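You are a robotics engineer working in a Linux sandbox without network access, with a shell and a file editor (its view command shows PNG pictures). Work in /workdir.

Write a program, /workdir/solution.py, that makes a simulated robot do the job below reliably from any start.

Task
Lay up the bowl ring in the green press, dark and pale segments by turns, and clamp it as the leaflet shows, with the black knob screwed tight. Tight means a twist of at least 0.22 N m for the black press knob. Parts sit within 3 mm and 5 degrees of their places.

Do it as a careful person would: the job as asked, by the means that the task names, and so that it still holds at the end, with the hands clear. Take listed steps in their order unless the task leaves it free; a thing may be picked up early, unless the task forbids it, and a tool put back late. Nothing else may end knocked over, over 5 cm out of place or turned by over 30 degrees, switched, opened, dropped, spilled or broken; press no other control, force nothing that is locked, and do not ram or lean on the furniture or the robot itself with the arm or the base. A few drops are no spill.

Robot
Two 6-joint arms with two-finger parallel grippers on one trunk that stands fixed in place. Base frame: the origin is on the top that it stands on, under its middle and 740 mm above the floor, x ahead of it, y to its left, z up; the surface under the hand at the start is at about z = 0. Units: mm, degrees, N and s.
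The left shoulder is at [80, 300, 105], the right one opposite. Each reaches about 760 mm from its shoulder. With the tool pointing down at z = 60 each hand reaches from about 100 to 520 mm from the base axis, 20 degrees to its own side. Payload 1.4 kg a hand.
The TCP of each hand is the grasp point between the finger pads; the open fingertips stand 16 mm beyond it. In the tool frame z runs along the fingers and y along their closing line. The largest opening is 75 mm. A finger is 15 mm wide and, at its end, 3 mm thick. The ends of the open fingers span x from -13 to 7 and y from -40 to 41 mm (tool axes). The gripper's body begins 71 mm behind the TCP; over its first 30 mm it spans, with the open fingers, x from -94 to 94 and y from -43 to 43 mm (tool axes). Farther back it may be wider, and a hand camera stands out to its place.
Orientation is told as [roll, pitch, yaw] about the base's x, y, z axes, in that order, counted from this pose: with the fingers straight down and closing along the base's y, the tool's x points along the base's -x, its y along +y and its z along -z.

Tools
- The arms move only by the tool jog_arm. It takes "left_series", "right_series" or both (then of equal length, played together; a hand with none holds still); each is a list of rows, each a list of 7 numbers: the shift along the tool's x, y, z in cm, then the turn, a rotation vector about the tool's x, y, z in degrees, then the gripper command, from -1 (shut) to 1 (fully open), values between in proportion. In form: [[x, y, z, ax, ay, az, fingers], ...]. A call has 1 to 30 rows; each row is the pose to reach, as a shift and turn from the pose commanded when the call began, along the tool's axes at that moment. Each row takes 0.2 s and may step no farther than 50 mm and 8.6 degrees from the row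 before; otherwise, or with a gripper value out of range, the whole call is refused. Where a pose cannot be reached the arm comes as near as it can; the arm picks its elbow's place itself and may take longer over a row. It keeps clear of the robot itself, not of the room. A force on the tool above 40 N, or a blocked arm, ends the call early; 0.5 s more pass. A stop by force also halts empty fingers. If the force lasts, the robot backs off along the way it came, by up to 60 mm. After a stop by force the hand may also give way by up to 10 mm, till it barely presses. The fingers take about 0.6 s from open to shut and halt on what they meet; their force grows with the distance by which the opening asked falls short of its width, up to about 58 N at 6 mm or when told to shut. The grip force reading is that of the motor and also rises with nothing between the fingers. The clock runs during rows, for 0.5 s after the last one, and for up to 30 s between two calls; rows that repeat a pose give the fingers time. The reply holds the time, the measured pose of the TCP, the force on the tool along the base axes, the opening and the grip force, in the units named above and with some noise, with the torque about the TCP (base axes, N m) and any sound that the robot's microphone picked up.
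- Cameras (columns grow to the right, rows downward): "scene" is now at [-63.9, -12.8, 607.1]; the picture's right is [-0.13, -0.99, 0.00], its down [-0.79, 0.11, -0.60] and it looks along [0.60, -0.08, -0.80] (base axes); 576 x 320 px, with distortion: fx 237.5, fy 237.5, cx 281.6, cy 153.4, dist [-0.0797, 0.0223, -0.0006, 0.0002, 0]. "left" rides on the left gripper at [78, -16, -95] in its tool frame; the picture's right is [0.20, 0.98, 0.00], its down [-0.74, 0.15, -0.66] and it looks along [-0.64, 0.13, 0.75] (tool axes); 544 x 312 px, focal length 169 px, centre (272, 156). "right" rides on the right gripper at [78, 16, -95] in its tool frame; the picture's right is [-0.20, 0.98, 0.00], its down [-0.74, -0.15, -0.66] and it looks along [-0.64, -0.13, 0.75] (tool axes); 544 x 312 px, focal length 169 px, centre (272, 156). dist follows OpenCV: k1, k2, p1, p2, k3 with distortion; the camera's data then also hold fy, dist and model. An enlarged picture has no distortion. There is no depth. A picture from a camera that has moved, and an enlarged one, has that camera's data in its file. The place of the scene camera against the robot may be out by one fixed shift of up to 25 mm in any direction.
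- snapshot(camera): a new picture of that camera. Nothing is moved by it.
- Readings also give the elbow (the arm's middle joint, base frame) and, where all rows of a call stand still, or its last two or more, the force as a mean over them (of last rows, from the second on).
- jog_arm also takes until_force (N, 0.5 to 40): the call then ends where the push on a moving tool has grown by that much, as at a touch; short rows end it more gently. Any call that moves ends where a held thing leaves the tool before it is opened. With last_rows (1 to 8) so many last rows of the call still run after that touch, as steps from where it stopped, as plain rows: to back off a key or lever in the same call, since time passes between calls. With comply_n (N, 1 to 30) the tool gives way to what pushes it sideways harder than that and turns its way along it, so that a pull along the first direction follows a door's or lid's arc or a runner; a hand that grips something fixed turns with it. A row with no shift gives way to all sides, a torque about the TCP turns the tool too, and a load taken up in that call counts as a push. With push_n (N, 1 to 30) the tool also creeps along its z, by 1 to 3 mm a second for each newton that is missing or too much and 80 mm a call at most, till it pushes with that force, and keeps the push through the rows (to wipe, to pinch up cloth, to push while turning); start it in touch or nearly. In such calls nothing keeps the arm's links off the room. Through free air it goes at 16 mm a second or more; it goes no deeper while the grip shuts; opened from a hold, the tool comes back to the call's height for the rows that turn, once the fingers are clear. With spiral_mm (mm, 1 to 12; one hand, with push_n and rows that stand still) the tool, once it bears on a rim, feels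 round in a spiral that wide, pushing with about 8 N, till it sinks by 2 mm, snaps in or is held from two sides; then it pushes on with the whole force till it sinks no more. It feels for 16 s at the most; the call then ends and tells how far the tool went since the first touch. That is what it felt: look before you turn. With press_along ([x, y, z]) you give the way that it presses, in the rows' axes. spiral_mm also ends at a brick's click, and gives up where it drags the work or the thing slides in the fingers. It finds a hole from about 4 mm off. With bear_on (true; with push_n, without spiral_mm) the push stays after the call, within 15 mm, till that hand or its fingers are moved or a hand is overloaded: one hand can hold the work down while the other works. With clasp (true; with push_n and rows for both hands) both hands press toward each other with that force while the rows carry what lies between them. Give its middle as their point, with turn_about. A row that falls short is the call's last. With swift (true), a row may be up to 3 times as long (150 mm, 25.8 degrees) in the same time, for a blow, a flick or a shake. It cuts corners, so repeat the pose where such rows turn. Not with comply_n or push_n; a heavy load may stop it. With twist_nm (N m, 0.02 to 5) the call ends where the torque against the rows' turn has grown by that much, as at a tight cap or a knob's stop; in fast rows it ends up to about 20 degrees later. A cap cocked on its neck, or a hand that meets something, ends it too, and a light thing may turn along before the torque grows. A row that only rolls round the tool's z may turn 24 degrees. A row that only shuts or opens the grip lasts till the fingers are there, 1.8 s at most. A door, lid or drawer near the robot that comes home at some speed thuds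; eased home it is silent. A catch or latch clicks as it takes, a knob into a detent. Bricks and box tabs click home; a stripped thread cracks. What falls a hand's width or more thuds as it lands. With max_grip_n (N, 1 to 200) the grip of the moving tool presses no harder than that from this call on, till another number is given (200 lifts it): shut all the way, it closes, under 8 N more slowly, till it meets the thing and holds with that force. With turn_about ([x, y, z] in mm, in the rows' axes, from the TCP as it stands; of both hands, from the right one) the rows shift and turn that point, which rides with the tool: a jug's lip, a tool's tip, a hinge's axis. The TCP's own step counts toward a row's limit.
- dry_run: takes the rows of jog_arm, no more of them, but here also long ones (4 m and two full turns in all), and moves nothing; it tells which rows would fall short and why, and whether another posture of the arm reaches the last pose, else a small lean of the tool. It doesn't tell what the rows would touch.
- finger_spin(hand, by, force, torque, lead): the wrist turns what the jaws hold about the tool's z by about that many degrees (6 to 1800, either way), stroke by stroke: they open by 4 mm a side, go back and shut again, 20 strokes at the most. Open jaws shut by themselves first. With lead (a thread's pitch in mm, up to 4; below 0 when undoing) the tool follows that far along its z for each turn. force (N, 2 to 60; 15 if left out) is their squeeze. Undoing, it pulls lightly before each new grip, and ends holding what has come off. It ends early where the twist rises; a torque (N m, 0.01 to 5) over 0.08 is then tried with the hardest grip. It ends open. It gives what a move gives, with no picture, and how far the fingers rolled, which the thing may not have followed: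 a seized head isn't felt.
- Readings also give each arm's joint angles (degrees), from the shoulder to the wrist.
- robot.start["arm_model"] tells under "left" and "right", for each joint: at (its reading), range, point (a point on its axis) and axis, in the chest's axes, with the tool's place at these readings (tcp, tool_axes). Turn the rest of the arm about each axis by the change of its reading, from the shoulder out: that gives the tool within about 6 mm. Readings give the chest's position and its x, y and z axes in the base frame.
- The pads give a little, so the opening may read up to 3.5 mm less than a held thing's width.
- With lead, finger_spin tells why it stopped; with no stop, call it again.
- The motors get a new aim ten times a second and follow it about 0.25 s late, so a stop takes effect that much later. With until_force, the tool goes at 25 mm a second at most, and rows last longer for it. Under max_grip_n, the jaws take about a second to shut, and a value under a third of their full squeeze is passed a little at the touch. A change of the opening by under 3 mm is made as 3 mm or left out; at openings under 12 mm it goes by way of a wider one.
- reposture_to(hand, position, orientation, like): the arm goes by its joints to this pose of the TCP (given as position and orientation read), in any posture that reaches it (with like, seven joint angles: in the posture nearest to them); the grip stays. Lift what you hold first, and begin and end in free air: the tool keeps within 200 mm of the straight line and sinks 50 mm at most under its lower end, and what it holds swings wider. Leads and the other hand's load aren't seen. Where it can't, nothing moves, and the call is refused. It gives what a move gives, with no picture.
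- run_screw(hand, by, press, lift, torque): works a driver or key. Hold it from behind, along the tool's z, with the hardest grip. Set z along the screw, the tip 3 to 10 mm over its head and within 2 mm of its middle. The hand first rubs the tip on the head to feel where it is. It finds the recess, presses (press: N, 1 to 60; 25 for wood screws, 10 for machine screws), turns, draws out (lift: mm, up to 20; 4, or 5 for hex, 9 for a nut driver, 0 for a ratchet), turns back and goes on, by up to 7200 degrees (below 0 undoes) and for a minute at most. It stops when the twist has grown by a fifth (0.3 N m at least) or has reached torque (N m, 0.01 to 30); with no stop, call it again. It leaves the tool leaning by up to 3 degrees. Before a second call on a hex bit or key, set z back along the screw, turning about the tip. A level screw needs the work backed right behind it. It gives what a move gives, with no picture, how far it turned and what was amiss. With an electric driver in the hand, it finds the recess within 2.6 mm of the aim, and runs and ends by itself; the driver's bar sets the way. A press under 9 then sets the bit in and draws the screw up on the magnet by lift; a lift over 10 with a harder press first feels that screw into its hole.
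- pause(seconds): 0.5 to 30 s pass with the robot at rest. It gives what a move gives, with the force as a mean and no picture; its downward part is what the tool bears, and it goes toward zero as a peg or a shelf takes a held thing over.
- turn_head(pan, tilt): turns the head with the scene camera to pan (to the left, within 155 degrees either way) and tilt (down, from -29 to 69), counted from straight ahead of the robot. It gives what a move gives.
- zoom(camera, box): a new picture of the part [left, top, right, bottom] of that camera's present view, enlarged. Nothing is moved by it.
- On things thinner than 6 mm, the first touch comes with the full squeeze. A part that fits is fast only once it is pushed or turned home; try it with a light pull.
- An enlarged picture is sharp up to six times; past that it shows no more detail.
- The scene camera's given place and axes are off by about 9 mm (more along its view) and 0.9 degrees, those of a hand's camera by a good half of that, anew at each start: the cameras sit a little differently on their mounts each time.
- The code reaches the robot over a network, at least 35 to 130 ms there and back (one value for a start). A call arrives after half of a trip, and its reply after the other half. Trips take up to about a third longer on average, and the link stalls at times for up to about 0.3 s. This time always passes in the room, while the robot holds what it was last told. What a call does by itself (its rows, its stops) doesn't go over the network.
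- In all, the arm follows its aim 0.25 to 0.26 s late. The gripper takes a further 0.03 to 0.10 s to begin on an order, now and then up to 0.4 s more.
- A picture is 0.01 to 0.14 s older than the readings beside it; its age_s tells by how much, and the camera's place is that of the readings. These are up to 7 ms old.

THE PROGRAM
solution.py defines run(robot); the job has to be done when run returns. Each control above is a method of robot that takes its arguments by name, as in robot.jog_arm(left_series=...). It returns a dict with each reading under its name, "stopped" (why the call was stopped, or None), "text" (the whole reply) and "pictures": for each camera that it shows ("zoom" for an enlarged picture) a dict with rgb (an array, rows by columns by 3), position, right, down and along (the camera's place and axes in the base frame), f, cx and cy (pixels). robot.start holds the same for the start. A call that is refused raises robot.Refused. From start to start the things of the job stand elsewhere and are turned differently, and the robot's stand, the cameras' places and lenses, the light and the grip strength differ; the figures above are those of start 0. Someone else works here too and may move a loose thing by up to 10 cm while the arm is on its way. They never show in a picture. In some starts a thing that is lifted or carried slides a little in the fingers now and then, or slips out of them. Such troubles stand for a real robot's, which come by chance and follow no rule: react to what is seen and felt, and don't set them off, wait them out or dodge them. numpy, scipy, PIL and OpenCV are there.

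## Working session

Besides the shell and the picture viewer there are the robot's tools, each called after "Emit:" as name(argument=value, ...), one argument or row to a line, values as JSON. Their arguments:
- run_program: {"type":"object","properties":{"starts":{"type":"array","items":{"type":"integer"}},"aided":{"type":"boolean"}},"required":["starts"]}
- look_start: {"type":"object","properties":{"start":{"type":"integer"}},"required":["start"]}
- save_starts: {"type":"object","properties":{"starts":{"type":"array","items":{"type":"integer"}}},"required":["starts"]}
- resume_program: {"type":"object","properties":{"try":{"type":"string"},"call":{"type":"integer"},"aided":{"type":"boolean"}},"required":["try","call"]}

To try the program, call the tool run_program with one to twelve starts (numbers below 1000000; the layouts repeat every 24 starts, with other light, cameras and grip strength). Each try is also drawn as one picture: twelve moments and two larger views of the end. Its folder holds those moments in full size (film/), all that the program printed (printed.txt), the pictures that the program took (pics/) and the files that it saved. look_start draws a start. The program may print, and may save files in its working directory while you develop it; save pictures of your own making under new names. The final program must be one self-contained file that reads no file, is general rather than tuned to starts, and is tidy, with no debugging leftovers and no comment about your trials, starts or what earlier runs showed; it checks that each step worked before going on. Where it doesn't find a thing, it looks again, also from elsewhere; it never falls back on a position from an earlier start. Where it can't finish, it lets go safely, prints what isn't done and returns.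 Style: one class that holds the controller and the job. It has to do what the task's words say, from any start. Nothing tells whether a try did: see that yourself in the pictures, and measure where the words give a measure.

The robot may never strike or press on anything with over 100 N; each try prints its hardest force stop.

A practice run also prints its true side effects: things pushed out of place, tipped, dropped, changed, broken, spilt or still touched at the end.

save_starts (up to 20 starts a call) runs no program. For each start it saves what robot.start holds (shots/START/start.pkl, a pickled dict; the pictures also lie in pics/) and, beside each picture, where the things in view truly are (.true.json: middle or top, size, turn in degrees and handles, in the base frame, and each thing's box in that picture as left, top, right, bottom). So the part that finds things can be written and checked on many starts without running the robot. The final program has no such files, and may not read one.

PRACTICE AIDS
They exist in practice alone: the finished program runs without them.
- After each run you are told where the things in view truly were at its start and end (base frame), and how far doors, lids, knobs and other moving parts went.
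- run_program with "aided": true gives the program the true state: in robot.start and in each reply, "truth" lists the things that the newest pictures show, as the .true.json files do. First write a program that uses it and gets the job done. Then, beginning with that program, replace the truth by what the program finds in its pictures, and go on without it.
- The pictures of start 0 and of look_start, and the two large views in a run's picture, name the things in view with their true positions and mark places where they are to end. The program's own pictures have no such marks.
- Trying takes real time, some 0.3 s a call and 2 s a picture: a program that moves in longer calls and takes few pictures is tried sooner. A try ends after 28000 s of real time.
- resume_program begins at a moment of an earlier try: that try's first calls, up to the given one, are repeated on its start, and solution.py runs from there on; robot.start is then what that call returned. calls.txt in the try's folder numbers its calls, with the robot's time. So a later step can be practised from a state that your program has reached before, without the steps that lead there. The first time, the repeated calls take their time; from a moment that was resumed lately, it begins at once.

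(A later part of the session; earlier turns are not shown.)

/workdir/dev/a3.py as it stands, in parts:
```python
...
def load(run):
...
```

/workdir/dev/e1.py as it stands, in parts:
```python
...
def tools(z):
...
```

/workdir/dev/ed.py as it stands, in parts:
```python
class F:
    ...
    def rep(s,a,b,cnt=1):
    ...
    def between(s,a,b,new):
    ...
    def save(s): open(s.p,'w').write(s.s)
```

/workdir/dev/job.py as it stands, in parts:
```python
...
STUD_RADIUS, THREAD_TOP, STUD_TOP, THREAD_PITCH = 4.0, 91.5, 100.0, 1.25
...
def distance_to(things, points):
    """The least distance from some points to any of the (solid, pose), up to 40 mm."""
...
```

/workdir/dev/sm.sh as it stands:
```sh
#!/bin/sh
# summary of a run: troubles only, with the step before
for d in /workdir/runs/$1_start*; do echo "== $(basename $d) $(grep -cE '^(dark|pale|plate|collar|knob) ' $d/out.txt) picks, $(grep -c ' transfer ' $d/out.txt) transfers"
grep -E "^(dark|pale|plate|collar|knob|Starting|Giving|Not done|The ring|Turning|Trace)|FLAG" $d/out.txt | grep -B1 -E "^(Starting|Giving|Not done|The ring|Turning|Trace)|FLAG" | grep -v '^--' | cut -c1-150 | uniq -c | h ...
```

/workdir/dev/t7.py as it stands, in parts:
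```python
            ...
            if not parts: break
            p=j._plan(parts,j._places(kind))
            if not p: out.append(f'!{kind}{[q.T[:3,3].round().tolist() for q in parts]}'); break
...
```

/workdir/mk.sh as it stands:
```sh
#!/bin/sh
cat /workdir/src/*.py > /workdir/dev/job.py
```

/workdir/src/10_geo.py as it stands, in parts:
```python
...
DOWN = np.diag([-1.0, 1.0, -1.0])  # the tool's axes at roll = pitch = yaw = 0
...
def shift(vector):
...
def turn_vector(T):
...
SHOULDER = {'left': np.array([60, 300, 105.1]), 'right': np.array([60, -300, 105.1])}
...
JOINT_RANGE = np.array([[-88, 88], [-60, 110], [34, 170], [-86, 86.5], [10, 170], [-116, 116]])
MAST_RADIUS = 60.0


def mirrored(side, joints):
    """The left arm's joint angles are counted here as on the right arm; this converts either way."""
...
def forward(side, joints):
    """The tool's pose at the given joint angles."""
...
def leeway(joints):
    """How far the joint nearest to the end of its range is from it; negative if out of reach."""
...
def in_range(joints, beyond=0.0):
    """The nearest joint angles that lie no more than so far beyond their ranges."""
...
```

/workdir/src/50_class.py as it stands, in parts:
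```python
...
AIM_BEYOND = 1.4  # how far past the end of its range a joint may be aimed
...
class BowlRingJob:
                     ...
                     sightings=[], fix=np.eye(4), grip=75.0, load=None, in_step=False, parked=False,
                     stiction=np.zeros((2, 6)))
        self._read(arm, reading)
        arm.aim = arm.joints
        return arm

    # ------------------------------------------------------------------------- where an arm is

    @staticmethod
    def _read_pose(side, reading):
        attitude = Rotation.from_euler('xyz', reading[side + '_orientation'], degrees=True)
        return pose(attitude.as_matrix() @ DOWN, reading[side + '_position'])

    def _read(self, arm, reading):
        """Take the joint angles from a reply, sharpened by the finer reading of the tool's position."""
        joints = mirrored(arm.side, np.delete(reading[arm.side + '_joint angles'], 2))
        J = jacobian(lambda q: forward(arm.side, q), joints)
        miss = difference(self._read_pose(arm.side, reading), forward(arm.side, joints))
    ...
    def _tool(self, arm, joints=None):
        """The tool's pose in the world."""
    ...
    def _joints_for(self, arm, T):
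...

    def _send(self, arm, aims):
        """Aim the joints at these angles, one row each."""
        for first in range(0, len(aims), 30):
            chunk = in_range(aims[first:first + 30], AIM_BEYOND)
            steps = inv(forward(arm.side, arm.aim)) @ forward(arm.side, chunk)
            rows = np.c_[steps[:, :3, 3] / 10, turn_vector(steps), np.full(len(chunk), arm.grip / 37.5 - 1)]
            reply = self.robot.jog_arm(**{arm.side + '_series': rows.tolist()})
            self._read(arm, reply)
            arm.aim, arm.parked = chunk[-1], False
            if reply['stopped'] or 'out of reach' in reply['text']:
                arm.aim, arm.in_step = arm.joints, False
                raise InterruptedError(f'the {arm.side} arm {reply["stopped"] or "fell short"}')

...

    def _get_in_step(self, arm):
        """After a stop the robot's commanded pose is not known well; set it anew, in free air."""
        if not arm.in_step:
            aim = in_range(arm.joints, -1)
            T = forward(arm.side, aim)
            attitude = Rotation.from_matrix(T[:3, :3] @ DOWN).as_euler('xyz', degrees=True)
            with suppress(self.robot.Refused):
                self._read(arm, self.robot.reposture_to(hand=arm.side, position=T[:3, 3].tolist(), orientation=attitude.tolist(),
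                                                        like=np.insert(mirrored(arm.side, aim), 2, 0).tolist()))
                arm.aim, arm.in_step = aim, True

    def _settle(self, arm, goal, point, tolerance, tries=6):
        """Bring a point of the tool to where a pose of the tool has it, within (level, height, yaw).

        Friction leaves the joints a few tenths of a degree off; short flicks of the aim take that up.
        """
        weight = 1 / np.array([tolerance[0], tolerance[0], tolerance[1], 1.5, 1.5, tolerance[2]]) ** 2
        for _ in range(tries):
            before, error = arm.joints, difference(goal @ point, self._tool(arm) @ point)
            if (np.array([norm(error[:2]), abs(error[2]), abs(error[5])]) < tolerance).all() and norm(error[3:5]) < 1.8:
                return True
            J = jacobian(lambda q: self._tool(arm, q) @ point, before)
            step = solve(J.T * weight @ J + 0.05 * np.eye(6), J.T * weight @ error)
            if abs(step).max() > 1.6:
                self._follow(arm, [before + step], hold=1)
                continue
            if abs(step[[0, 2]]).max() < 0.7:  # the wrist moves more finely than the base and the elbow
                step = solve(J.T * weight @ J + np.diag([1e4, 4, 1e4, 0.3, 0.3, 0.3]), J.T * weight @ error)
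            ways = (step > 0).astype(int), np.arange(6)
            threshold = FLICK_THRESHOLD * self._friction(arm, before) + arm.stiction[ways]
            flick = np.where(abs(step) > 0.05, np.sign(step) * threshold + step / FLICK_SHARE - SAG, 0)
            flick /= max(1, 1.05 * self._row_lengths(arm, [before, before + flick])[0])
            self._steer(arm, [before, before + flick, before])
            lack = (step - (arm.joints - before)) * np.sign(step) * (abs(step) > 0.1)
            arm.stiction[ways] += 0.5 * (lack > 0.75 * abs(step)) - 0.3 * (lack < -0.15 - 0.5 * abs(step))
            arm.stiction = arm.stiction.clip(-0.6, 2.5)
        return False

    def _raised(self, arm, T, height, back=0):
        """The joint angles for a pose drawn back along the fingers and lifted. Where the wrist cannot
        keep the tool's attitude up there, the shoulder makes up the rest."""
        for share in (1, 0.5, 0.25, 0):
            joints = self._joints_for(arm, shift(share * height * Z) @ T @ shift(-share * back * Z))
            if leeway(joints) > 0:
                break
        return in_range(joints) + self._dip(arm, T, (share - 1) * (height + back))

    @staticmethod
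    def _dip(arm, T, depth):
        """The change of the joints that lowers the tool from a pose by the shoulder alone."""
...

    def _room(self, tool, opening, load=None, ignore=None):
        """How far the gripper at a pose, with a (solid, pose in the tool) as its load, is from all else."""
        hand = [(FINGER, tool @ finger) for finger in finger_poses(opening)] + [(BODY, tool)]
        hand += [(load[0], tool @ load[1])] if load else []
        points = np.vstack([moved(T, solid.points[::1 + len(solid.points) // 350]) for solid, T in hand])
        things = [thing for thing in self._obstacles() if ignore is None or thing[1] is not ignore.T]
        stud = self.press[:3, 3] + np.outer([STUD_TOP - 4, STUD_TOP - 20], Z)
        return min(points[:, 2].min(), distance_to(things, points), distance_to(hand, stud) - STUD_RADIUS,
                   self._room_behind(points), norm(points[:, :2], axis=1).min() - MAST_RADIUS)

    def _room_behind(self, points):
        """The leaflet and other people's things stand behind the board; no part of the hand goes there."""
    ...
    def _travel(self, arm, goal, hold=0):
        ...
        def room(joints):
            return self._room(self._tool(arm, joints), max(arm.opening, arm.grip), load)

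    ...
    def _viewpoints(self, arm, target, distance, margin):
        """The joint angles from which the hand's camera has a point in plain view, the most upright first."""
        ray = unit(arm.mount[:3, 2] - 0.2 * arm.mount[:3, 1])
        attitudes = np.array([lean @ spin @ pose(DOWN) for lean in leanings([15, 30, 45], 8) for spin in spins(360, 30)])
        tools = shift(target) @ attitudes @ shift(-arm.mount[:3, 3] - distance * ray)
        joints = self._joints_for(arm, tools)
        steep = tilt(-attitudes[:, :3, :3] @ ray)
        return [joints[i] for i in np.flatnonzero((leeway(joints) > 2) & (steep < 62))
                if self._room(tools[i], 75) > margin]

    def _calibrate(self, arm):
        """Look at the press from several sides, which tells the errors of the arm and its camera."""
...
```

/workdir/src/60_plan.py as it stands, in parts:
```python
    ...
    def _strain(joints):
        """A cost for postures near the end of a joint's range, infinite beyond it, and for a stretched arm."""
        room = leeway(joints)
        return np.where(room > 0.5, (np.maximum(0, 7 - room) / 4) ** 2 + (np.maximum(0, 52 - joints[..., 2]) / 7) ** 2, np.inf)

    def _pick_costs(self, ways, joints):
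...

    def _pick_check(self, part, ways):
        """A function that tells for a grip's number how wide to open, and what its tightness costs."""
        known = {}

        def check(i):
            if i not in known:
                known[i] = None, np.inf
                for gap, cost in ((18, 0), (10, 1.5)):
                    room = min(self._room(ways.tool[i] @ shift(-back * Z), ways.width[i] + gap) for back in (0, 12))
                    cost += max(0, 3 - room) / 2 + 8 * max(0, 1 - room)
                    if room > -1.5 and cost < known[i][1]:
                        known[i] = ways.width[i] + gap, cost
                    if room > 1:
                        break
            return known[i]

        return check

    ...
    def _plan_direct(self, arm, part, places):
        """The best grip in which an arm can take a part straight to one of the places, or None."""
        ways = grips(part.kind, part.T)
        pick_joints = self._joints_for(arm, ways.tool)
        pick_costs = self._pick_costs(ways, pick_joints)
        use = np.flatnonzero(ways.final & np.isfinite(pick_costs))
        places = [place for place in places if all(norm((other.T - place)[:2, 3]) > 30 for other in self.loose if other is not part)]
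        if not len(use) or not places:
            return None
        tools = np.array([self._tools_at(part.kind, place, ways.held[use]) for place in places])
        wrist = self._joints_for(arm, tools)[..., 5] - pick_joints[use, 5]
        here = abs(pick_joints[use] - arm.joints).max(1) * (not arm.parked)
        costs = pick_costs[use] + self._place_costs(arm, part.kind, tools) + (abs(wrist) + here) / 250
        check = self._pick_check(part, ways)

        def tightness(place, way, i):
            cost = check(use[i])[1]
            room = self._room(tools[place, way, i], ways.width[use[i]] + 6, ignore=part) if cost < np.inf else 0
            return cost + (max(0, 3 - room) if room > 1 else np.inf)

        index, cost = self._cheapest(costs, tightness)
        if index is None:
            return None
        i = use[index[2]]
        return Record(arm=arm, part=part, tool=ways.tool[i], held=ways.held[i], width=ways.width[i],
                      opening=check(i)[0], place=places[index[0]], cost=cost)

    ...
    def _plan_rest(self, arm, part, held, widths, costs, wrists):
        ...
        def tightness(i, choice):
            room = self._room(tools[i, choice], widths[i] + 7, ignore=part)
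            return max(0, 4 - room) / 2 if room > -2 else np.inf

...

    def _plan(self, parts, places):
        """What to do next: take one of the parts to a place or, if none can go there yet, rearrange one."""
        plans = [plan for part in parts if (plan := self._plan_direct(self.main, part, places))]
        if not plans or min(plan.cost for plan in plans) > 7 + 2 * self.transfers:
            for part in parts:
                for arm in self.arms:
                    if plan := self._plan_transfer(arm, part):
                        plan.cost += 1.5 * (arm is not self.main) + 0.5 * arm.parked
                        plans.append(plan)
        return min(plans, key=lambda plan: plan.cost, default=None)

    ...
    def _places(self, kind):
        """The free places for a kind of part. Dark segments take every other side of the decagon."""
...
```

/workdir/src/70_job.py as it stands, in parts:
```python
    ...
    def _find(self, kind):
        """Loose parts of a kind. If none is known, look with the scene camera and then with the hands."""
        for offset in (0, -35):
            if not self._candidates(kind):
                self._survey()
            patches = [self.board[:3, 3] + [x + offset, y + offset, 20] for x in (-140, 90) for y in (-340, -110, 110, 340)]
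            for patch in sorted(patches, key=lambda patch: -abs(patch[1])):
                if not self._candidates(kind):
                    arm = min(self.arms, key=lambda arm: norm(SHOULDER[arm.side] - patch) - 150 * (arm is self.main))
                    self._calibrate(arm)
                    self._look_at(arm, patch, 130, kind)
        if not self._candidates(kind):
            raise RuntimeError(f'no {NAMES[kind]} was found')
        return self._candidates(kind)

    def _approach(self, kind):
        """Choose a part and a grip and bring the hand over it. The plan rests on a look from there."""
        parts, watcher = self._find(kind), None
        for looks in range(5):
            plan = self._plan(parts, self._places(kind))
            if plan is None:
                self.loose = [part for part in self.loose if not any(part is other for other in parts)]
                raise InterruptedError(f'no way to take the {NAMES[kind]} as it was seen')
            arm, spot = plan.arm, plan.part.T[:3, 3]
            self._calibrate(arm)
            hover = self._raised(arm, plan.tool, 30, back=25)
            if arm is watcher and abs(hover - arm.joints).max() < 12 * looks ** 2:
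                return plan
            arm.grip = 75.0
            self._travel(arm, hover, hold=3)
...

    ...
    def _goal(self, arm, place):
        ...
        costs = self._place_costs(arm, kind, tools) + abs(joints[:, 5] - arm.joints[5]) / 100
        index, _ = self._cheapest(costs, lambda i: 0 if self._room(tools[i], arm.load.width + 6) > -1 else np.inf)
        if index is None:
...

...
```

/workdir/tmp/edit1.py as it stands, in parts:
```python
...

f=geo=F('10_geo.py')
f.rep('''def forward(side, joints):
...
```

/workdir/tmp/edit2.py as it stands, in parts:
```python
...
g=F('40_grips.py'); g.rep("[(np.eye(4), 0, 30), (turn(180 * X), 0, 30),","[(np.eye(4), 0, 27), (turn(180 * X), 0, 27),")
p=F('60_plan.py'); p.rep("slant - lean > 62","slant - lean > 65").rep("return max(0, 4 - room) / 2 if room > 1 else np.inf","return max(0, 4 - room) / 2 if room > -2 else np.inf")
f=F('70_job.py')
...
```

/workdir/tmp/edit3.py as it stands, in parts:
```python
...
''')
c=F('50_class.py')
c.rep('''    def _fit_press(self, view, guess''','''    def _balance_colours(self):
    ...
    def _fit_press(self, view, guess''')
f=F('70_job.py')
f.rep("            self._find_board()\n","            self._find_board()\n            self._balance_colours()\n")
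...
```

```bash
cd /workdir && cat > tmp/edit40.py <<'EOF'
import sys; sys.path.insert(0,'/workdir/dev')
from ed import F
g=F('10_geo.py'); c=F('50_class.py'); p=F('60_plan.py'); j=F('70_job.py')
g.rep("MAST_RADIUS = 60.0\n","MAST_RADIUS, SHOULDER_RADIUS = 60.0, 70.0  # how far a hand keeps from the head's mast and the other shoulder\n")
c.between("    def _send(self, arm, aims):","    @staticmethod\n    def _row_lengths",'''    def _command(self, control, **arguments):
        """Call a control that moves an arm. After a stop, the commanded poses of both arms are in doubt."""
        reply = control(**arguments)
        for arm in self.arms:
            self._read(arm, reply)
        if reply['stopped'] or 'out of reach' in reply['text']:
            for arm in self.arms:
                arm.aim, arm.in_step = arm.joints, False
            raise InterruptedError(f'a move {reply["stopped"] or "fell short"}')

    def _send(self, arm, aims):
        """Aim the joints at these angles, one row each."""
        arm.parked = False
        for first in range(0, len(aims), 30):
            chunk = in_range(aims[first:first + 30], AIM_BEYOND)
            steps = inv(forward(arm.side, arm.aim)) @ forward(arm.side, chunk)
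            rows = np.c_[steps[:, :3, 3] / 10, turn_vector(steps), np.full(len(chunk), arm.grip / 37.5 - 1)]
            self._command(self.robot.jog_arm, **{arm.side + '_series': rows.tolist()})
            arm.aim = chunk[-1]

''')
c.between("    def _get_in_step(self, arm):","    def _settle",'''    def _get_in_step(self, arm):
        """Set an arm's commanded pose anew, where it stands, if that is in doubt."""
        for _ in range(3):
            if not arm.in_step:
                aim = in_range(arm.joints, -1)
                T = forward(arm.side, aim)
                attitude = Rotation.from_matrix(T[:3, :3] @ DOWN).as_euler('xyz', degrees=True)
                with suppress(self.robot.Refused, InterruptedError):
                    self._command(self.robot.reposture_to, hand=arm.side, position=T[:3, 3].tolist(),
                                  orientation=attitude.tolist(), like=np.insert(mirrored(arm.side, aim), 2, 0).tolist())
                    arm.aim, arm.in_step = aim, True

''')
c.rep('''        for share in (1, 0.5, 0.25, 0):
            joints = self._joints_for(arm, shift(share * height * Z) @ T @ shift(-share * back * Z))
            if leeway(joints) > 0:
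                break
        return in_range(joints) + self._dip(arm, T, (share - 1) * (height + back))
''','''        step = height * Z - back * T[:3, 2]
        for share in (1, 0.5, 0.25, 0):
            joints = self._joints_for(arm, shift(share * step) @ T)
            if leeway(joints) > 0:
                break
        joints = in_range(joints)
        reached = self._tool(arm, joints)
        return joints + self._dip(arm, reached, reached[2, 3] - T[2, 3] - step[2])
''')
c.rep("def _room(self, tool, opening, load=None, ignore=None):","def _room(self, arm, tool, opening, load=None, ignore=None):")
c.rep('''        return min(points[:, 2].min(), distance_to(things, points), distance_to(hand, stud) - STUD_RADIUS,
                   self._room_behind(points), norm(points[:, :2], axis=1).min() - MAST_RADIUS)
''','''        return min(points[:, 2].min(), distance_to(things, points), distance_to(hand, stud) - STUD_RADIUS,
                   self._room_behind(points), norm(points[:, :2], axis=1).min() - MAST_RADIUS,
                   norm(points[:, :2] - SHOULDER[arm.side][:2] * [1, -1], axis=1).min() - SHOULDER_RADIUS)
''')
c.rep("return self._room(self._tool(arm, joints), max(","return self._room(arm, self._tool(arm, joints), max(")
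c.rep("if self._room(tools[i], 75) > margin]","if self._room(arm, tools[i], 75) > margin]")
p.rep('''        """A cost for postures near the end of a joint's range, infinite beyond it, and for a stretched arm."""
        room = leeway(joints)
        return np.where(room > 0.5, (np.maximum(0, 7 - room) / 4) ** 2 + (np.maximum(0, 52 - joints[..., 2]) / 7) ** 2, np.inf)
''','''        """A cost for postures near the end of a joint's range, stretched or swung far round; infinite out of range."""
        room = leeway(joints)
        excess = np.maximum(0, [(7 - room) / 4, (52 - joints[..., 2]) / 7, (abs(joints[..., 0]) - 58) / 7])
        return np.where(room > 0.5, (excess ** 2).sum(0), np.inf)
''')
p.rep("def _pick_check(self, part, ways):","def _pick_check(self, arm, ways):")
p.rep("self._pick_check(part, ways)","self._pick_check(arm, ways)",2)
p.rep("self._room(ways.tool[i] @","self._room(arm, ways.tool[i] @")
p.rep("self._room(tools[place, way, i],","self._room(arm, tools[place, way, i],")
p.rep("self._room(tools[i, choice],","self._room(arm, tools[i, choice],")
p.rep('''    def _plan(self, parts, places):
        """What to do next: take one of the parts to a place or, if none can go there yet, rearrange one."""''','''    def _plan(self, parts, places, looks):
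        """What to do next: take one of the parts to a place or, if none can go there yet, rearrange one.

        The more looks the hand over the parts has had at them, the dearer is a change of hands.
        """''')
p.rep("+ 0.5 * arm.parked","+ (0.5 + 2 * looks ** 2) * arm.parked")
j.rep("self._room(tools[i], arm.load.width + 6)","self._room(arm, tools[i], arm.load.width + 6)")
j.rep('''        for looks in range(5):
            plan = self._plan(parts, self._places(kind))
''','''        for looks in range(5):
            plan = self._plan(parts, self._places(kind), looks)
''')
j.rep('''            self._calibrate(arm)
            hover = self._raised''','''            if not arm.sightings:
                self._calibrate(arm)
                return self._approach(kind)
            hover = self._raised''')
for f in (g,c,p,j): f.save()
EOF
python tmp/edit40.py && ./mk.sh && sed -i 's/j._plan(parts,j._places(kind))/j._plan(parts,j._places(kind),0)/' dev/t7.py && grep -n "_room(" src/*.py | cut -c1-140; cd dev && (OMP_NUM_THREADS=1 python t7.py 1 0 1 2 3 4 5 6 7 8 9 10 11 > ../tmp/a.txt & OMP_NUM_THREADS=1 python t7.py 1 12 13 14 15 16 17 18 19 20 21 22 23 > ../tmp/b.txt; wait); cat ../tmp/a.txt ../tmp/b.txt
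```

```text
src/10_geo.py:117:def fold_room(joints):
src/10_geo.py:124:    return np.minimum(np.minimum(joints - JOINT_RANGE[:, 0], JOINT_RANGE[:, 1] - joints).min(-1), fold_room(joints))
src/10_geo.py:130:    joints[..., 2] += np.minimum(fold_room(joints) + beyond, 0)
src/50_class.py:223:    def _room(self, arm, tool, opening, load=None, ignore=None):
src/50_class.py:249:            return self._room(arm, self._tool(arm, joints), max(arm.opening, arm.grip), load)
src/50_class.py:415:                if self._room(arm, tools[i], 75) > margin]
src/60_plan.py:25:                    room = min(self._room(arm, ways.tool[i] @ shift(-back * Z), ways.width[i] + gap) for back in (0, 12))
src/60_plan.py:78:            room = self._room(arm, tools[place, way, i], ways.width[use[i]] + 6, ignore=part) if cost < np.inf else 0
src/60_plan.py:138:            room = self._room(arm, tools[i, choice], widths[i] + 7, ignore=part)
src/70_job.py:175:        index, _ = self._cheapest(costs, lambda i: 0 if self._room(arm, tools[i], arm.load.width + 6) > -1 else np.inf)
0 d d d L18>18 d p p p p p11 p c k 1s
1 d d d d21 p p p p11 L39>26 p p7 c k 1s
2 d d d14 d(5) L28>63 d p p21 p26 p21 L13>21 p p35(4) L39>28 c7 R0>0 k 6s
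3 d d d d12 d31(10) p p p p p12 p c25 k 1s
4 d d d d7 L18>18 d p p p p p14 p c21 k 1s
5 d d7 d7 L21>42 d L37>30 d p p p p11 R28>35 p p32 L42>27 c7 R0>0 k 6s
6 d d d d7 d18 p p p26(4) L7>63 p L25>63 p p35(4) c7 R0>0 k 4s
7 d d d11 d11 d30(4) p p p p L0>0 p p7 c25 k 2s
8 d d d7 d14 L11>63 d p p p L25>21 p L28>35 p p32 c R25>22 k 4s
9 d d d12 d15 d32 p p p14 R39>29 p p c k 1s
10 d d d d14 L21>63 d p p p p p28(4) p35(4) L33>38? c7 R42>28 k 6s
11 d d d d28 R14>63 d p p p p18 R42>28? p p c21 k 3s
12 d d14 d21 R18>63 d p p7 p7 p14(8) R18>63 p p c k 7s
13 d d11 d33(5) R11>63 d R18>63 d p p p p p7 p11 c14 k 4s
14 d d d11 d11 d17 p p p p p11(7) p35(4) c11 R0>0 k 2s
15 d d d d11 L25>63 d p p p R18>8 p L28>35 p p35(4) c35(5) R0>0 k 3s
16 d d d20 d24(4) L28>35 d p p p p20 R32>6 p p32(4) c25 k12 2s
17 d d d d d p p p14 p33(8) L32>32 p p35(4) c25 R0>0 k 3s
18 d d7 d7 d L7>7 d p p p p28 L18>46 p p35(4) c25 k12 2s
19 d d d11 R35>25 d R28>35 d p p p p p11 p c21 k 2s
20 d d d d d28 p p p10 R15>25 p R18>46 p p c18 k 4s
21 d d d7 L4>19 d p p p p R11>11 p11 p c28 k 2s
22 d d7 d32 d10(5) p p p p7 R0>0 p p35(4) c25 R7>8 k7 3s
23 d d d7 d11 d6 p p p p17 R25>6 p p32 c18 R0>0 k 2s
```

```bash
cd /workdir && sed -i 's/            if not arm.sightings:$/            if len(arm.sightings) < 4:/' src/70_job.py && grep -n "sightings" src/70_job.py && ./mk.sh && cat dev/cfg.json && cmp solution.py dev/main_harness.py
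```

```text
42:            if len(arm.sightings) < 4:
{}
```

Emit:
run_program(
  starts=[2,11,1,3,7,9],
  aided=true,
)

```text
start 2: the program ran to its end; ended at 643 s after 471 calls; force stops 1, the hardest at 40 N; side effects: none; picture: runs/023_start2/film.png
truly, at the start (base frame, mm): walnut segment middle [302.0, 459.0, 25.0], turned 179.0 degrees; maple segment middle [268.0, 412.0, 19.0], turned -159.0 degrees; walnut segment middle [251.0, 306.0, 11.0], turned -70.0 degrees; maple segment middle [389.0, 493.0, 20.0], turned 44.0 degrees; walnut segment middle [396.0, 355.0, 25.0], turned -96.0 degrees; maple segment middle [392.0, 266.0, 25.0], turned 147.0 degrees; walnut segment middle [528.0, 474.0, 25.0], turned -135.0 degrees; maple segment middle [268.0, 75.0, 21.0], turned 162.0 degrees; walnut segment middle [261.0, -90.0, 11.0], turned 97.0 degrees; maple segment middle [295.0, -169.0, 25.0], turned -82.0 degrees; clear press plate middle [510.0, -70.0, 33.0], turned -90.0 degrees; brass collar middle [633.0, 55.0, 13.0], turned 91.0 degrees; black press knob middle [376.0, -198.0, 25.0], turned -125.0 degrees; wheel tray middle [230.0, 920.0, 163.0], turned 89.0 degrees; truck chassis middle [460.0, 900.0, 149.0], turned 92.0 degrees; truck chassis middle [460.0, 900.0, 167.0], turned 91.0 degrees
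truly, at the end (base frame, mm): walnut segment middle [368.0, 93.0, 39.0], turned 125.0 degrees; maple segment middle [471.0, 92.0, 39.0], turned -126.0 degrees; walnut segment middle [440.0, 191.0, 39.0], turned 162.0 degrees; maple segment middle [400.0, 191.0, 39.0], turned 18.0 degrees; walnut segment middle [484.0, 130.0, 39.0], turned -90.0 degrees; maple segment middle [356.0, 131.0, 39.0], turned 89.0 degrees; walnut segment middle [438.0, 69.0, 39.0], turned -162.0 degrees; maple segment middle [399.0, 70.0, 39.0], turned 161.0 degrees; walnut segment middle [368.0, 168.0, 39.0], turned 54.0 degrees; maple segment middle [472.0, 168.0, 39.0], turned -54.0 degrees; clear press plate middle [421.0, 130.0, 62.0], turned -75.0 degrees; brass collar middle [667.0, -84.0, 13.0], turned 95.0 degrees; black press knob middle [376.0, -198.0, 25.0], turned -125.0 degrees; wheel tray middle [230.0, 920.0, 163.0], turned 89.0 degrees; truck chassis middle [460.0, 900.0, 185.0], turned 92.0 degrees; truck chassis middle [460.0, 900.0, 167.0], turned 91.0 degrees

start 11: the program ran to its end; ended at 726 s after 480 calls; force stops 0; side effects: none; picture: runs/023_start11/film.png
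truly, at the start (base frame, mm): walnut segment middle [203.0, 38.0, 11.0], turned -28.0 degrees; maple segment middle [280.0, 5.0, 25.0], turned 90.0 degrees; walnut segment middle [197.0, -53.0, 11.0], turned -36.0 degrees; maple segment middle [368.0, 93.0, 25.0], turned -82.0 degrees; walnut segment middle [379.0, 17.0, 25.0], turned -156.0 degrees; maple segment middle [346.0, -70.0, 25.0], turned -90.0 degrees; walnut segment middle [421.0, 102.0, 25.0], turned 8.0 degrees; maple segment middle [206.0, -290.0, 11.0], turned -159.0 degrees; walnut segment middle [275.0, -445.0, 25.0], turned 82.0 degrees; maple segment middle [260.0, -504.0, 25.0], turned 5.0 degrees; clear press plate middle [460.0, -420.0, 33.0], turned -90.0 degrees; brass collar middle [512.0, -10.0, 19.0], turned -45.0 degrees; black press knob middle [355.0, -530.0, 25.0], turned 180.0 degrees; ring press middle [370.0, -220.0, 57.0], turned -90.0 degrees; bowl ring board middle [400.0, -220.0, 11.0], turned -90.0 degrees; truck chassis middle [410.0, 550.0, 149.0], turned 92.0 degrees
truly, at the end (base frame, mm): walnut segment middle [434.0, -219.0, 39.0], turned -90.0 degrees; maple segment middle [350.0, -159.0, 39.0], turned 18.0 degrees; walnut segment middle [318.0, -183.0, 39.0], turned -127.0 degrees; maple segment middle [423.0, -257.0, 39.0], turned -125.0 degrees; walnut segment middle [391.0, -281.0, 39.0], turned -161.0 degrees; maple segment middle [422.0, -182.0, 39.0], turned -54.0 degrees; walnut segment middle [389.0, -159.0, 39.0], turned -18.0 degrees; maple segment middle [350.0, -281.0, 39.0], turned -18.0 degrees; walnut segment middle [318.0, -257.0, 39.0], turned 126.0 degrees; maple segment middle [306.0, -220.0, 39.0], turned 90.0 degrees; clear press plate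 middle [370.0, -220.0, 62.0], turned -63.0 degrees; brass collar middle [370.0, -221.0, 79.0], turned -57.0 degrees; black press knob middle [370.0, -220.0, 95.0], turned -173.0 degrees; truck chassis middle [410.0, 550.0, 185.0], turned 92.0 degrees; truck chassis middle [410.0, 550.0, 167.0], turned 91.0 degrees; truck chassis middle [410.0, 550.0, 149.0], turned 92.0 degrees

start 1: the program ran to its end; ended at 724 s after 510 calls; force stops 0; side effects: none; picture: runs/023_start1/film.png
truly, at the start (base frame, mm): walnut segment middle [280.0, 80.0, 25.0], turned -90.0 degrees; maple segment middle [205.0, 28.0, 11.0], turned 139.0 degrees; walnut segment middle [234.0, -162.0, 25.0], turned 90.0 degrees; maple segment middle [346.0, 80.0, 25.0], turned 82.0 degrees; walnut segment middle [332.0, 27.0, 25.0], turned -171.0 degrees; maple segment middle [346.0, -70.0, 25.0], turned -90.0 degrees; walnut segment middle [412.0, 80.0, 25.0], turned 90.0 degrees; maple segment middle [202.0, -307.0, 11.0], turned 91.0 degrees; maple segment middle [249.0, -560.0, 25.0], turned -133.0 degrees; clear press plate middle [460.0, -420.0, 33.0], turned -90.0 degrees; brass collar middle [408.0, -52.0, 19.0], turned -150.0 degrees; black press knob middle [355.0, -530.0, 25.0], turned -180.0 degrees; ring press middle [370.0, -220.0, 57.0], turned -90.0 degrees; bowl ring board middle [400.0, -220.0, 11.0], turned -90.0 degrees; truck chassis middle [410.0, 550.0, 149.0], turned 92.0 degrees; truck chassis middle [410.0, 550.0, 167.0], turned 91.0 degrees
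truly, at the end (base frame, mm): walnut segment middle [390.0, -281.0, 39.0], turned -162.0 degrees; maple segment middle [305.0, -220.0, 39.0], turned 90.0 degrees; walnut segment middle [318.0, -182.0, 39.0], turned 54.0 degrees; maple segment middle [350.0, -159.0, 39.0], turned 18.0 degrees; walnut segment middle [318.0, -258.0, 39.0], turned 126.0 degrees; maple segment middle [422.0, -258.0, 39.0], turned -126.0 degrees; walnut segment middle [390.0, -160.0, 39.0], turned -18.0 degrees; maple segment middle [349.0, -281.0, 39.0], turned 162.0 degrees; walnut segment middle [434.0, -221.0, 39.0], turned -90.0 degrees; maple segment middle [422.0, -183.0, 39.0], turned -54.0 degrees; clear press plate middle [369.0, -220.0, 62.0], turned -61.0 degrees; brass collar middle [369.0, -220.0, 79.0], turned -168.0 degrees; black press knob middle [370.0, -220.0, 95.0], turned 163.0 degrees; truck chassis middle [410.0, 550.0, 185.0], turned 92.0 degrees; truck chassis middle [410.0, 550.0, 167.0], turned 91.0 degrees; truck chassis middle [410.0, 550.0, 149.0], turned 92.0 degrees

start 3: the program ran to its end; ended at 744 s after 511 calls; force stops 0; side effects: chassis was pushed out of place; picture: runs/023_start3/film.png
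truly, at the start (base frame, mm): walnut segment middle [291.0, 88.0, 25.0], turned 8.0 degrees; maple segment middle [330.0, 5.0, 25.0], turned 90.0 degrees; walnut segment middle [262.0, -38.0, 19.0], turned 15.0 degrees; maple segment middle [409.0, 97.0, 25.0], turned -30.0 degrees; walnut segment middle [396.0, 5.0, 25.0], turned -96.0 degrees; maple segment middle [396.0, -70.0, 25.0], turned -90.0 degrees; walnut segment middle [523.0, 109.0, 25.0], turned -28.0 degrees; maple segment middle [284.0, -384.0, 25.0], turned 56.0 degrees; walnut segment middle [255.0, -483.0, 11.0], turned 180.0 degrees; maple segment middle [329.0, -544.0, 25.0], turned 13.0 degrees; clear press plate middle [510.0, -420.0, 33.0], turned -90.0 degrees; brass collar middle [581.0, -149.0, 19.0], turned 111.0 degrees; black press knob middle [445.0, -558.0, 25.0], turned 170.0 degrees; truck chassis middle [460.0, 550.0, 149.0], turned 92.0 degrees; truck chassis middle [460.0, 550.0, 167.0], turned 91.0 degrees; truck chassis middle [460.0, 550.0, 185.0], turned 92.0 degrees
truly, at the end (base frame, mm): walnut segment middle [439.0, -159.0, 39.0], turned -18.0 degrees; maple segment middle [400.0, -159.0, 39.0], turned 18.0 degrees; walnut segment middle [484.0, -220.0, 39.0], turned -90.0 degrees; maple segment middle [399.0, -280.0, 39.0], turned 161.0 degrees; walnut segment middle [440.0, -281.0, 39.0], turned -162.0 degrees; maple segment middle [472.0, -258.0, 39.0], turned -126.0 degrees; walnut segment middle [368.0, -182.0, 39.0], turned 54.0 degrees; maple segment middle [356.0, -219.0, 39.0], turned 90.0 degrees; walnut segment middle [367.0, -257.0, 39.0], turned 126.0 degrees; maple segment middle [471.0, -182.0, 39.0], turned -54.0 degrees; clear press plate middle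 [420.0, -220.0, 62.0], turned -59.0 degrees; brass collar middle [419.0, -220.0, 79.0], turned 104.0 degrees; black press knob middle [420.0, -220.0, 95.0], turned 139.0 degrees; truck chassis middle [445.0, 497.0, 185.0], turned 137.0 degrees; truck chassis middle [460.0, 550.0, 167.0], turned 91.0 degrees; truck chassis middle [460.0, 550.0, 149.0], turned 92.0 degrees

start 7: the program ran to its end; ended at 695 s after 478 calls; force stops 0; side effects: none; picture: runs/023_start7/film.png
truly, at the start (base frame, mm): walnut segment middle [312.0, 109.0, 25.0], turned -95.0 degrees; maple segment middle [330.0, 5.0, 25.0], turned 90.0 degrees; walnut segment middle [261.0, -69.0, 11.0], turned 114.0 degrees; maple segment middle [388.0, 123.0, 25.0], turned -77.0 degrees; walnut segment middle [396.0, 5.0, 25.0], turned -96.0 degrees; maple segment middle [382.0, -93.0, 25.0], turned -179.0 degrees; walnut segment middle [529.0, 41.0, 25.0], turned -6.0 degrees; maple segment middle [291.0, -375.0, 25.0], turned -160.0 degrees; walnut segment middle [325.0, -445.0, 25.0], turned 82.0 degrees; maple segment middle [344.0, -514.0, 25.0], turned 178.0 degrees; clear press plate middle [510.0, -420.0, 33.0], turned -90.0 degrees; brass collar middle [605.0, -262.0, 19.0], turned 25.0 degrees; black press knob middle [405.0, -530.0, 25.0], turned 180.0 degrees; truck chassis middle [460.0, 550.0, 149.0], turned 92.0 degrees; truck chassis middle [460.0, 550.0, 167.0], turned 91.0 degrees; truck chassis middle [460.0, 550.0, 185.0], turned 92.0 degrees
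truly, at the end (base frame, mm): walnut segment middle [484.0, -221.0, 39.0], turned -90.0 degrees; maple segment middle [356.0, -220.0, 39.0], turned 90.0 degrees; walnut segment middle [367.0, -183.0, 39.0], turned 54.0 degrees; maple segment middle [400.0, -160.0, 39.0], turned 19.0 degrees; walnut segment middle [440.0, -281.0, 39.0], turned -162.0 degrees; maple segment middle [472.0, -183.0, 39.0], turned -54.0 degrees; walnut segment middle [440.0, -160.0, 39.0], turned -18.0 degrees; maple segment middle [472.0, -258.0, 39.0], turned -126.0 degrees; walnut segment middle [368.0, -258.0, 39.0], turned 126.0 degrees; maple segment middle [400.0, -281.0, 39.0], turned 162.0 degrees; clear press plate middle [420.0, -219.0, 62.0], turned -75.0 degrees; brass collar middle [420.0, -220.0, 79.0], turned 25.0 degrees; black press knob middle [420.0, -220.0, 95.0], turned 171.0 degrees; truck chassis middle [460.0, 550.0, 185.0], turned 92.0 degrees; truck chassis middle [460.0, 550.0, 167.0], turned 91.0 degrees; truck chassis middle [460.0, 550.0, 149.0], turned 92.0 degrees

start 9: the program ran to its end; ended at 703 s after 485 calls; force stops 0; side effects: none; picture: runs/023_start9/film.png
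truly, at the start (base frame, mm): walnut segment middle [211.0, 39.0, 19.0], turned 28.0 degrees; maple segment middle [280.0, 5.0, 25.0], turned 90.0 degrees; walnut segment middle [251.0, -85.0, 25.0], turned -149.0 degrees; maple segment middle [345.0, 109.0, 25.0], turned 13.0 degrees; walnut segment middle [358.0, -1.0, 25.0], turned 84.0 degrees; maple segment middle [346.0, -70.0, 25.0], turned -90.0 degrees; walnut segment middle [442.0, 123.0, 25.0], turned 19.0 degrees; walnut segment middle [216.0, -484.0, 19.0], turned -149.0 degrees; maple segment middle [260.0, -594.0, 11.0], turned -5.0 degrees; clear press plate middle [460.0, -420.0, 33.0], turned -90.0 degrees; brass collar middle [519.0, -173.0, 19.0], turned -24.0 degrees; black press knob middle [387.0, -563.0, 25.0], turned -159.0 degrees; ring press middle [370.0, -220.0, 57.0], turned -90.0 degrees; bowl ring board middle [400.0, -220.0, 11.0], turned -90.0 degrees; truck chassis middle [410.0, 550.0, 149.0], turned 92.0 degrees; truck chassis middle [410.0, 550.0, 167.0], turned 91.0 degrees
truly, at the end (base frame, mm): walnut segment middle [434.0, -221.0, 39.0], turned -90.0 degrees; maple segment middle [306.0, -221.0, 39.0], turned 90.0 degrees; walnut segment middle [390.0, -281.0, 39.0], turned -162.0 degrees; maple segment middle [422.0, -183.0, 39.0], turned -55.0 degrees; walnut segment middle [318.0, -183.0, 39.0], turned 54.0 degrees; maple segment middle [422.0, -258.0, 39.0], turned -126.0 degrees; walnut segment middle [391.0, -160.0, 39.0], turned -19.0 degrees; maple segment middle [350.0, -281.0, 39.0], turned 162.0 degrees; walnut segment middle [318.0, -258.0, 39.0], turned 126.0 degrees; maple segment middle [350.0, -159.0, 39.0], turned -162.0 degrees; clear press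 plate middle [370.0, -220.0, 62.0], turned -59.0 degrees; brass collar middle [369.0, -221.0, 79.0], turned -21.0 degrees; black press knob middle [370.0, -220.0, 95.0], turned -156.0 degrees; truck chassis middle [410.0, 550.0, 185.0], turned 92.0 degrees; truck chassis middle [410.0, 550.0, 167.0], turned 91.0 degrees; truck chassis middle [410.0, 550.0, 149.0], turned 92.0 degrees
```

```bash
cd /workdir && dev/sm.sh 023 30; grep -n -A60 "^plate" runs/023_start2/out.txt | tail -45
```

```text
== 023_start1 16 picks, 1 transfers
      1 dark right [326.  12.  27.] direct 0.1 0 62.2
      1 Starting this step afresh: the fingers missed the dark segment.
      1 dark right [410.  65.  29.] direct 2.0 21 137.8
      1 Starting this step afresh: the fingers missed the dark segment.
      1 knob right [ 349. -548.   26.] direct 0.1 0 500.0
      1 The ring is laid up and clamped.
== 023_start11 16 picks, 3 transfers
      1 pale right [ 228. -291.   12.] transfer 17.4 25 329.3
      1 Starting this step afresh: the fingers missed the pale segment.
      1 knob right [ 379. -531.   29.] direct 0.1 0 498.8
      1 The ring is laid up and clamped.
== 023_start2 15 picks, 4 transfers
      1 collar left [624.  32.  14.] transfer 21.2 43 474.2
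      1 Starting this step afresh: a move stopped in row 4 (left hand): the force on the tool passed its limit at 40 N (the readings are from after the stop);
      1 collar left [624.  34.  15.] transfer 26.5 40 483.3
      1 Starting this step afresh: a move stopped in row 4 (left hand): the held thing left the tool; the commanded pose is now the measured one.
     28 Starting this step afresh: no way to take the brass collar as it was seen.
      1 Giving up: too many steps went amiss.
      1 Not done: 1 x brass collar, 1 x black knob.
== 023_start3 16 picks, 1 transfers
      1 dark right [509. 107.  29.] direct 10.2 32 148.5
      1 Starting this step afresh: the fingers missed the dark segment.
      1 plate right [ 490. -423.   32.] direct 0.4 4 417.1
      1 Starting this step afresh: a move stopped in row 5 (right hand): the held thing left the tool; the commanded pose is now the measured one.
      1 knob right [ 422. -562.   27.] direct 0.3 0 519.2
      1 The ring is laid up and clamped.
== 023_start7 15 picks, 1 transfers
      1 dark right [532.  36.  28.] direct 4.5 30 132.9
      1 Starting this step afresh: the dark segment cannot go to its place in this grip.
      1 knob right [ 406. -540.   25.] direct 0.1 0 462.0
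      1 The ring is laid up and clamped.
== 023_start9 16 picks, 2 transfers
      1 pale right [ 252. -421.   25.] direct 3.5 14 344.0
      1 Starting this step afresh: the pale segment cannot go to its place in this grip.
      1 knob right [ 371. -569.   25.] direct 0.2 0 475.4
      1 The ring is laid up and clamped.
104-  load plate 0.55 302 [ 0.6 -0.5 -0.4  0.1  0.4 -0.2]
105-  press True [-0.  -1.1  0.6  0.3  0.4 -0.2]
106-  load plate 0.56 310 [ 0.4 -0.2 -0.4 -0.1 -0.6  0.4]
107-  press True [-0.4  0.4 -0.4  0.1 -0.   0.4]
108-    aimed [0. 0.] [-0.1 -0.2  3.7] [-0.5  1.   3.7]
109-  load plate 0.57 311 [-0.1  0.   0.1  0.2 -0.   0.1]
110-  press True [ 0.3 -0.  -0.2 -0.1  0.  -0. ]
111-    aimed [0. 0.] [-0.1 -0.4  4.2] [ 0.1 -0.6  4.6]
112-    leaned [ 0.  -0.1 -9.3]
113-    lowered [ 0.4 -0.6 -0.4  0.1  0.1  0.3]
114-collar left [624.  32.  14.] transfer 21.2 43 474.2
115-Starting this step afresh: a move stopped in row 4 (left hand): the force on the tool passed its limit at 40 N (the readings are from after the stop); the commanded pose is now the measured one.
116-collar left [624.  34.  15.] transfer 26.5 40 483.3
117-  take collar 26 [-1.  -0.2 -1.3  0.3  0.3  0. ]
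118-Starting this step afresh: a move stopped in row 4 (left hand): the held thing left the tool; the commanded pose is now the measured one.
119-Starting this step afresh: no way to take the brass collar as it was seen.
120-Starting this step afresh: no way to take the brass collar as it was seen.
121-Starting this step afresh: no way to take the brass collar as it was seen.
122-Starting this step afresh: no way to take the brass collar as it was seen.
123-Starting this step afresh: no way to take the brass collar as it was seen.
124-Starting this step afresh: no way to take the brass collar as it was seen.
125-Starting this step afresh: no way to take the brass collar as it was seen.
126-Starting this step afresh: no way to take the brass collar as it was seen.
127-Starting this step afresh: no way to take the brass collar as it was seen.
128-Starting this step afresh: no way to take the brass collar as it was seen.
129-Starting this step afresh: no way to take the brass collar as it was seen.
130-Starting this step afresh: no way to take the brass collar as it was seen.
131-Starting this step afresh: no way to take the brass collar as it was seen.
132-Starting this step afresh: no way to take the brass collar as it was seen.
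133-Starting this step afresh: no way to take the brass collar as it was seen.
134-Starting this step afresh: no way to take the brass collar as it was seen.
135-Starting this step afresh: no way to take the brass collar as it was seen.
136-Starting this step afresh: no way to take the brass collar as it was seen.
137-Starting this step afresh: no way to take the brass collar as it was seen.
138-Starting this step afresh: no way to take the brass collar as it was seen.
139-Starting this step afresh: no way to take the brass collar as it was seen.
140-Starting this step afresh: no way to take the brass collar as it was seen.
141-Starting this step afresh: no way to take the brass collar as it was seen.
142-Starting this step afresh: no way to take the brass collar as it was seen.
143-Starting this step afresh: no way to take the brass collar as it was seen.
144-Starting this step afresh: no way to take the brass collar as it was seen.
145-Starting this step afresh: no way to take the brass collar as it was seen.
146-Starting this step afresh: no way to take the brass collar as it was seen.
147-Giving up: too many steps went amiss.
148-Not done: 1 x brass collar, 1 x black knob.
```

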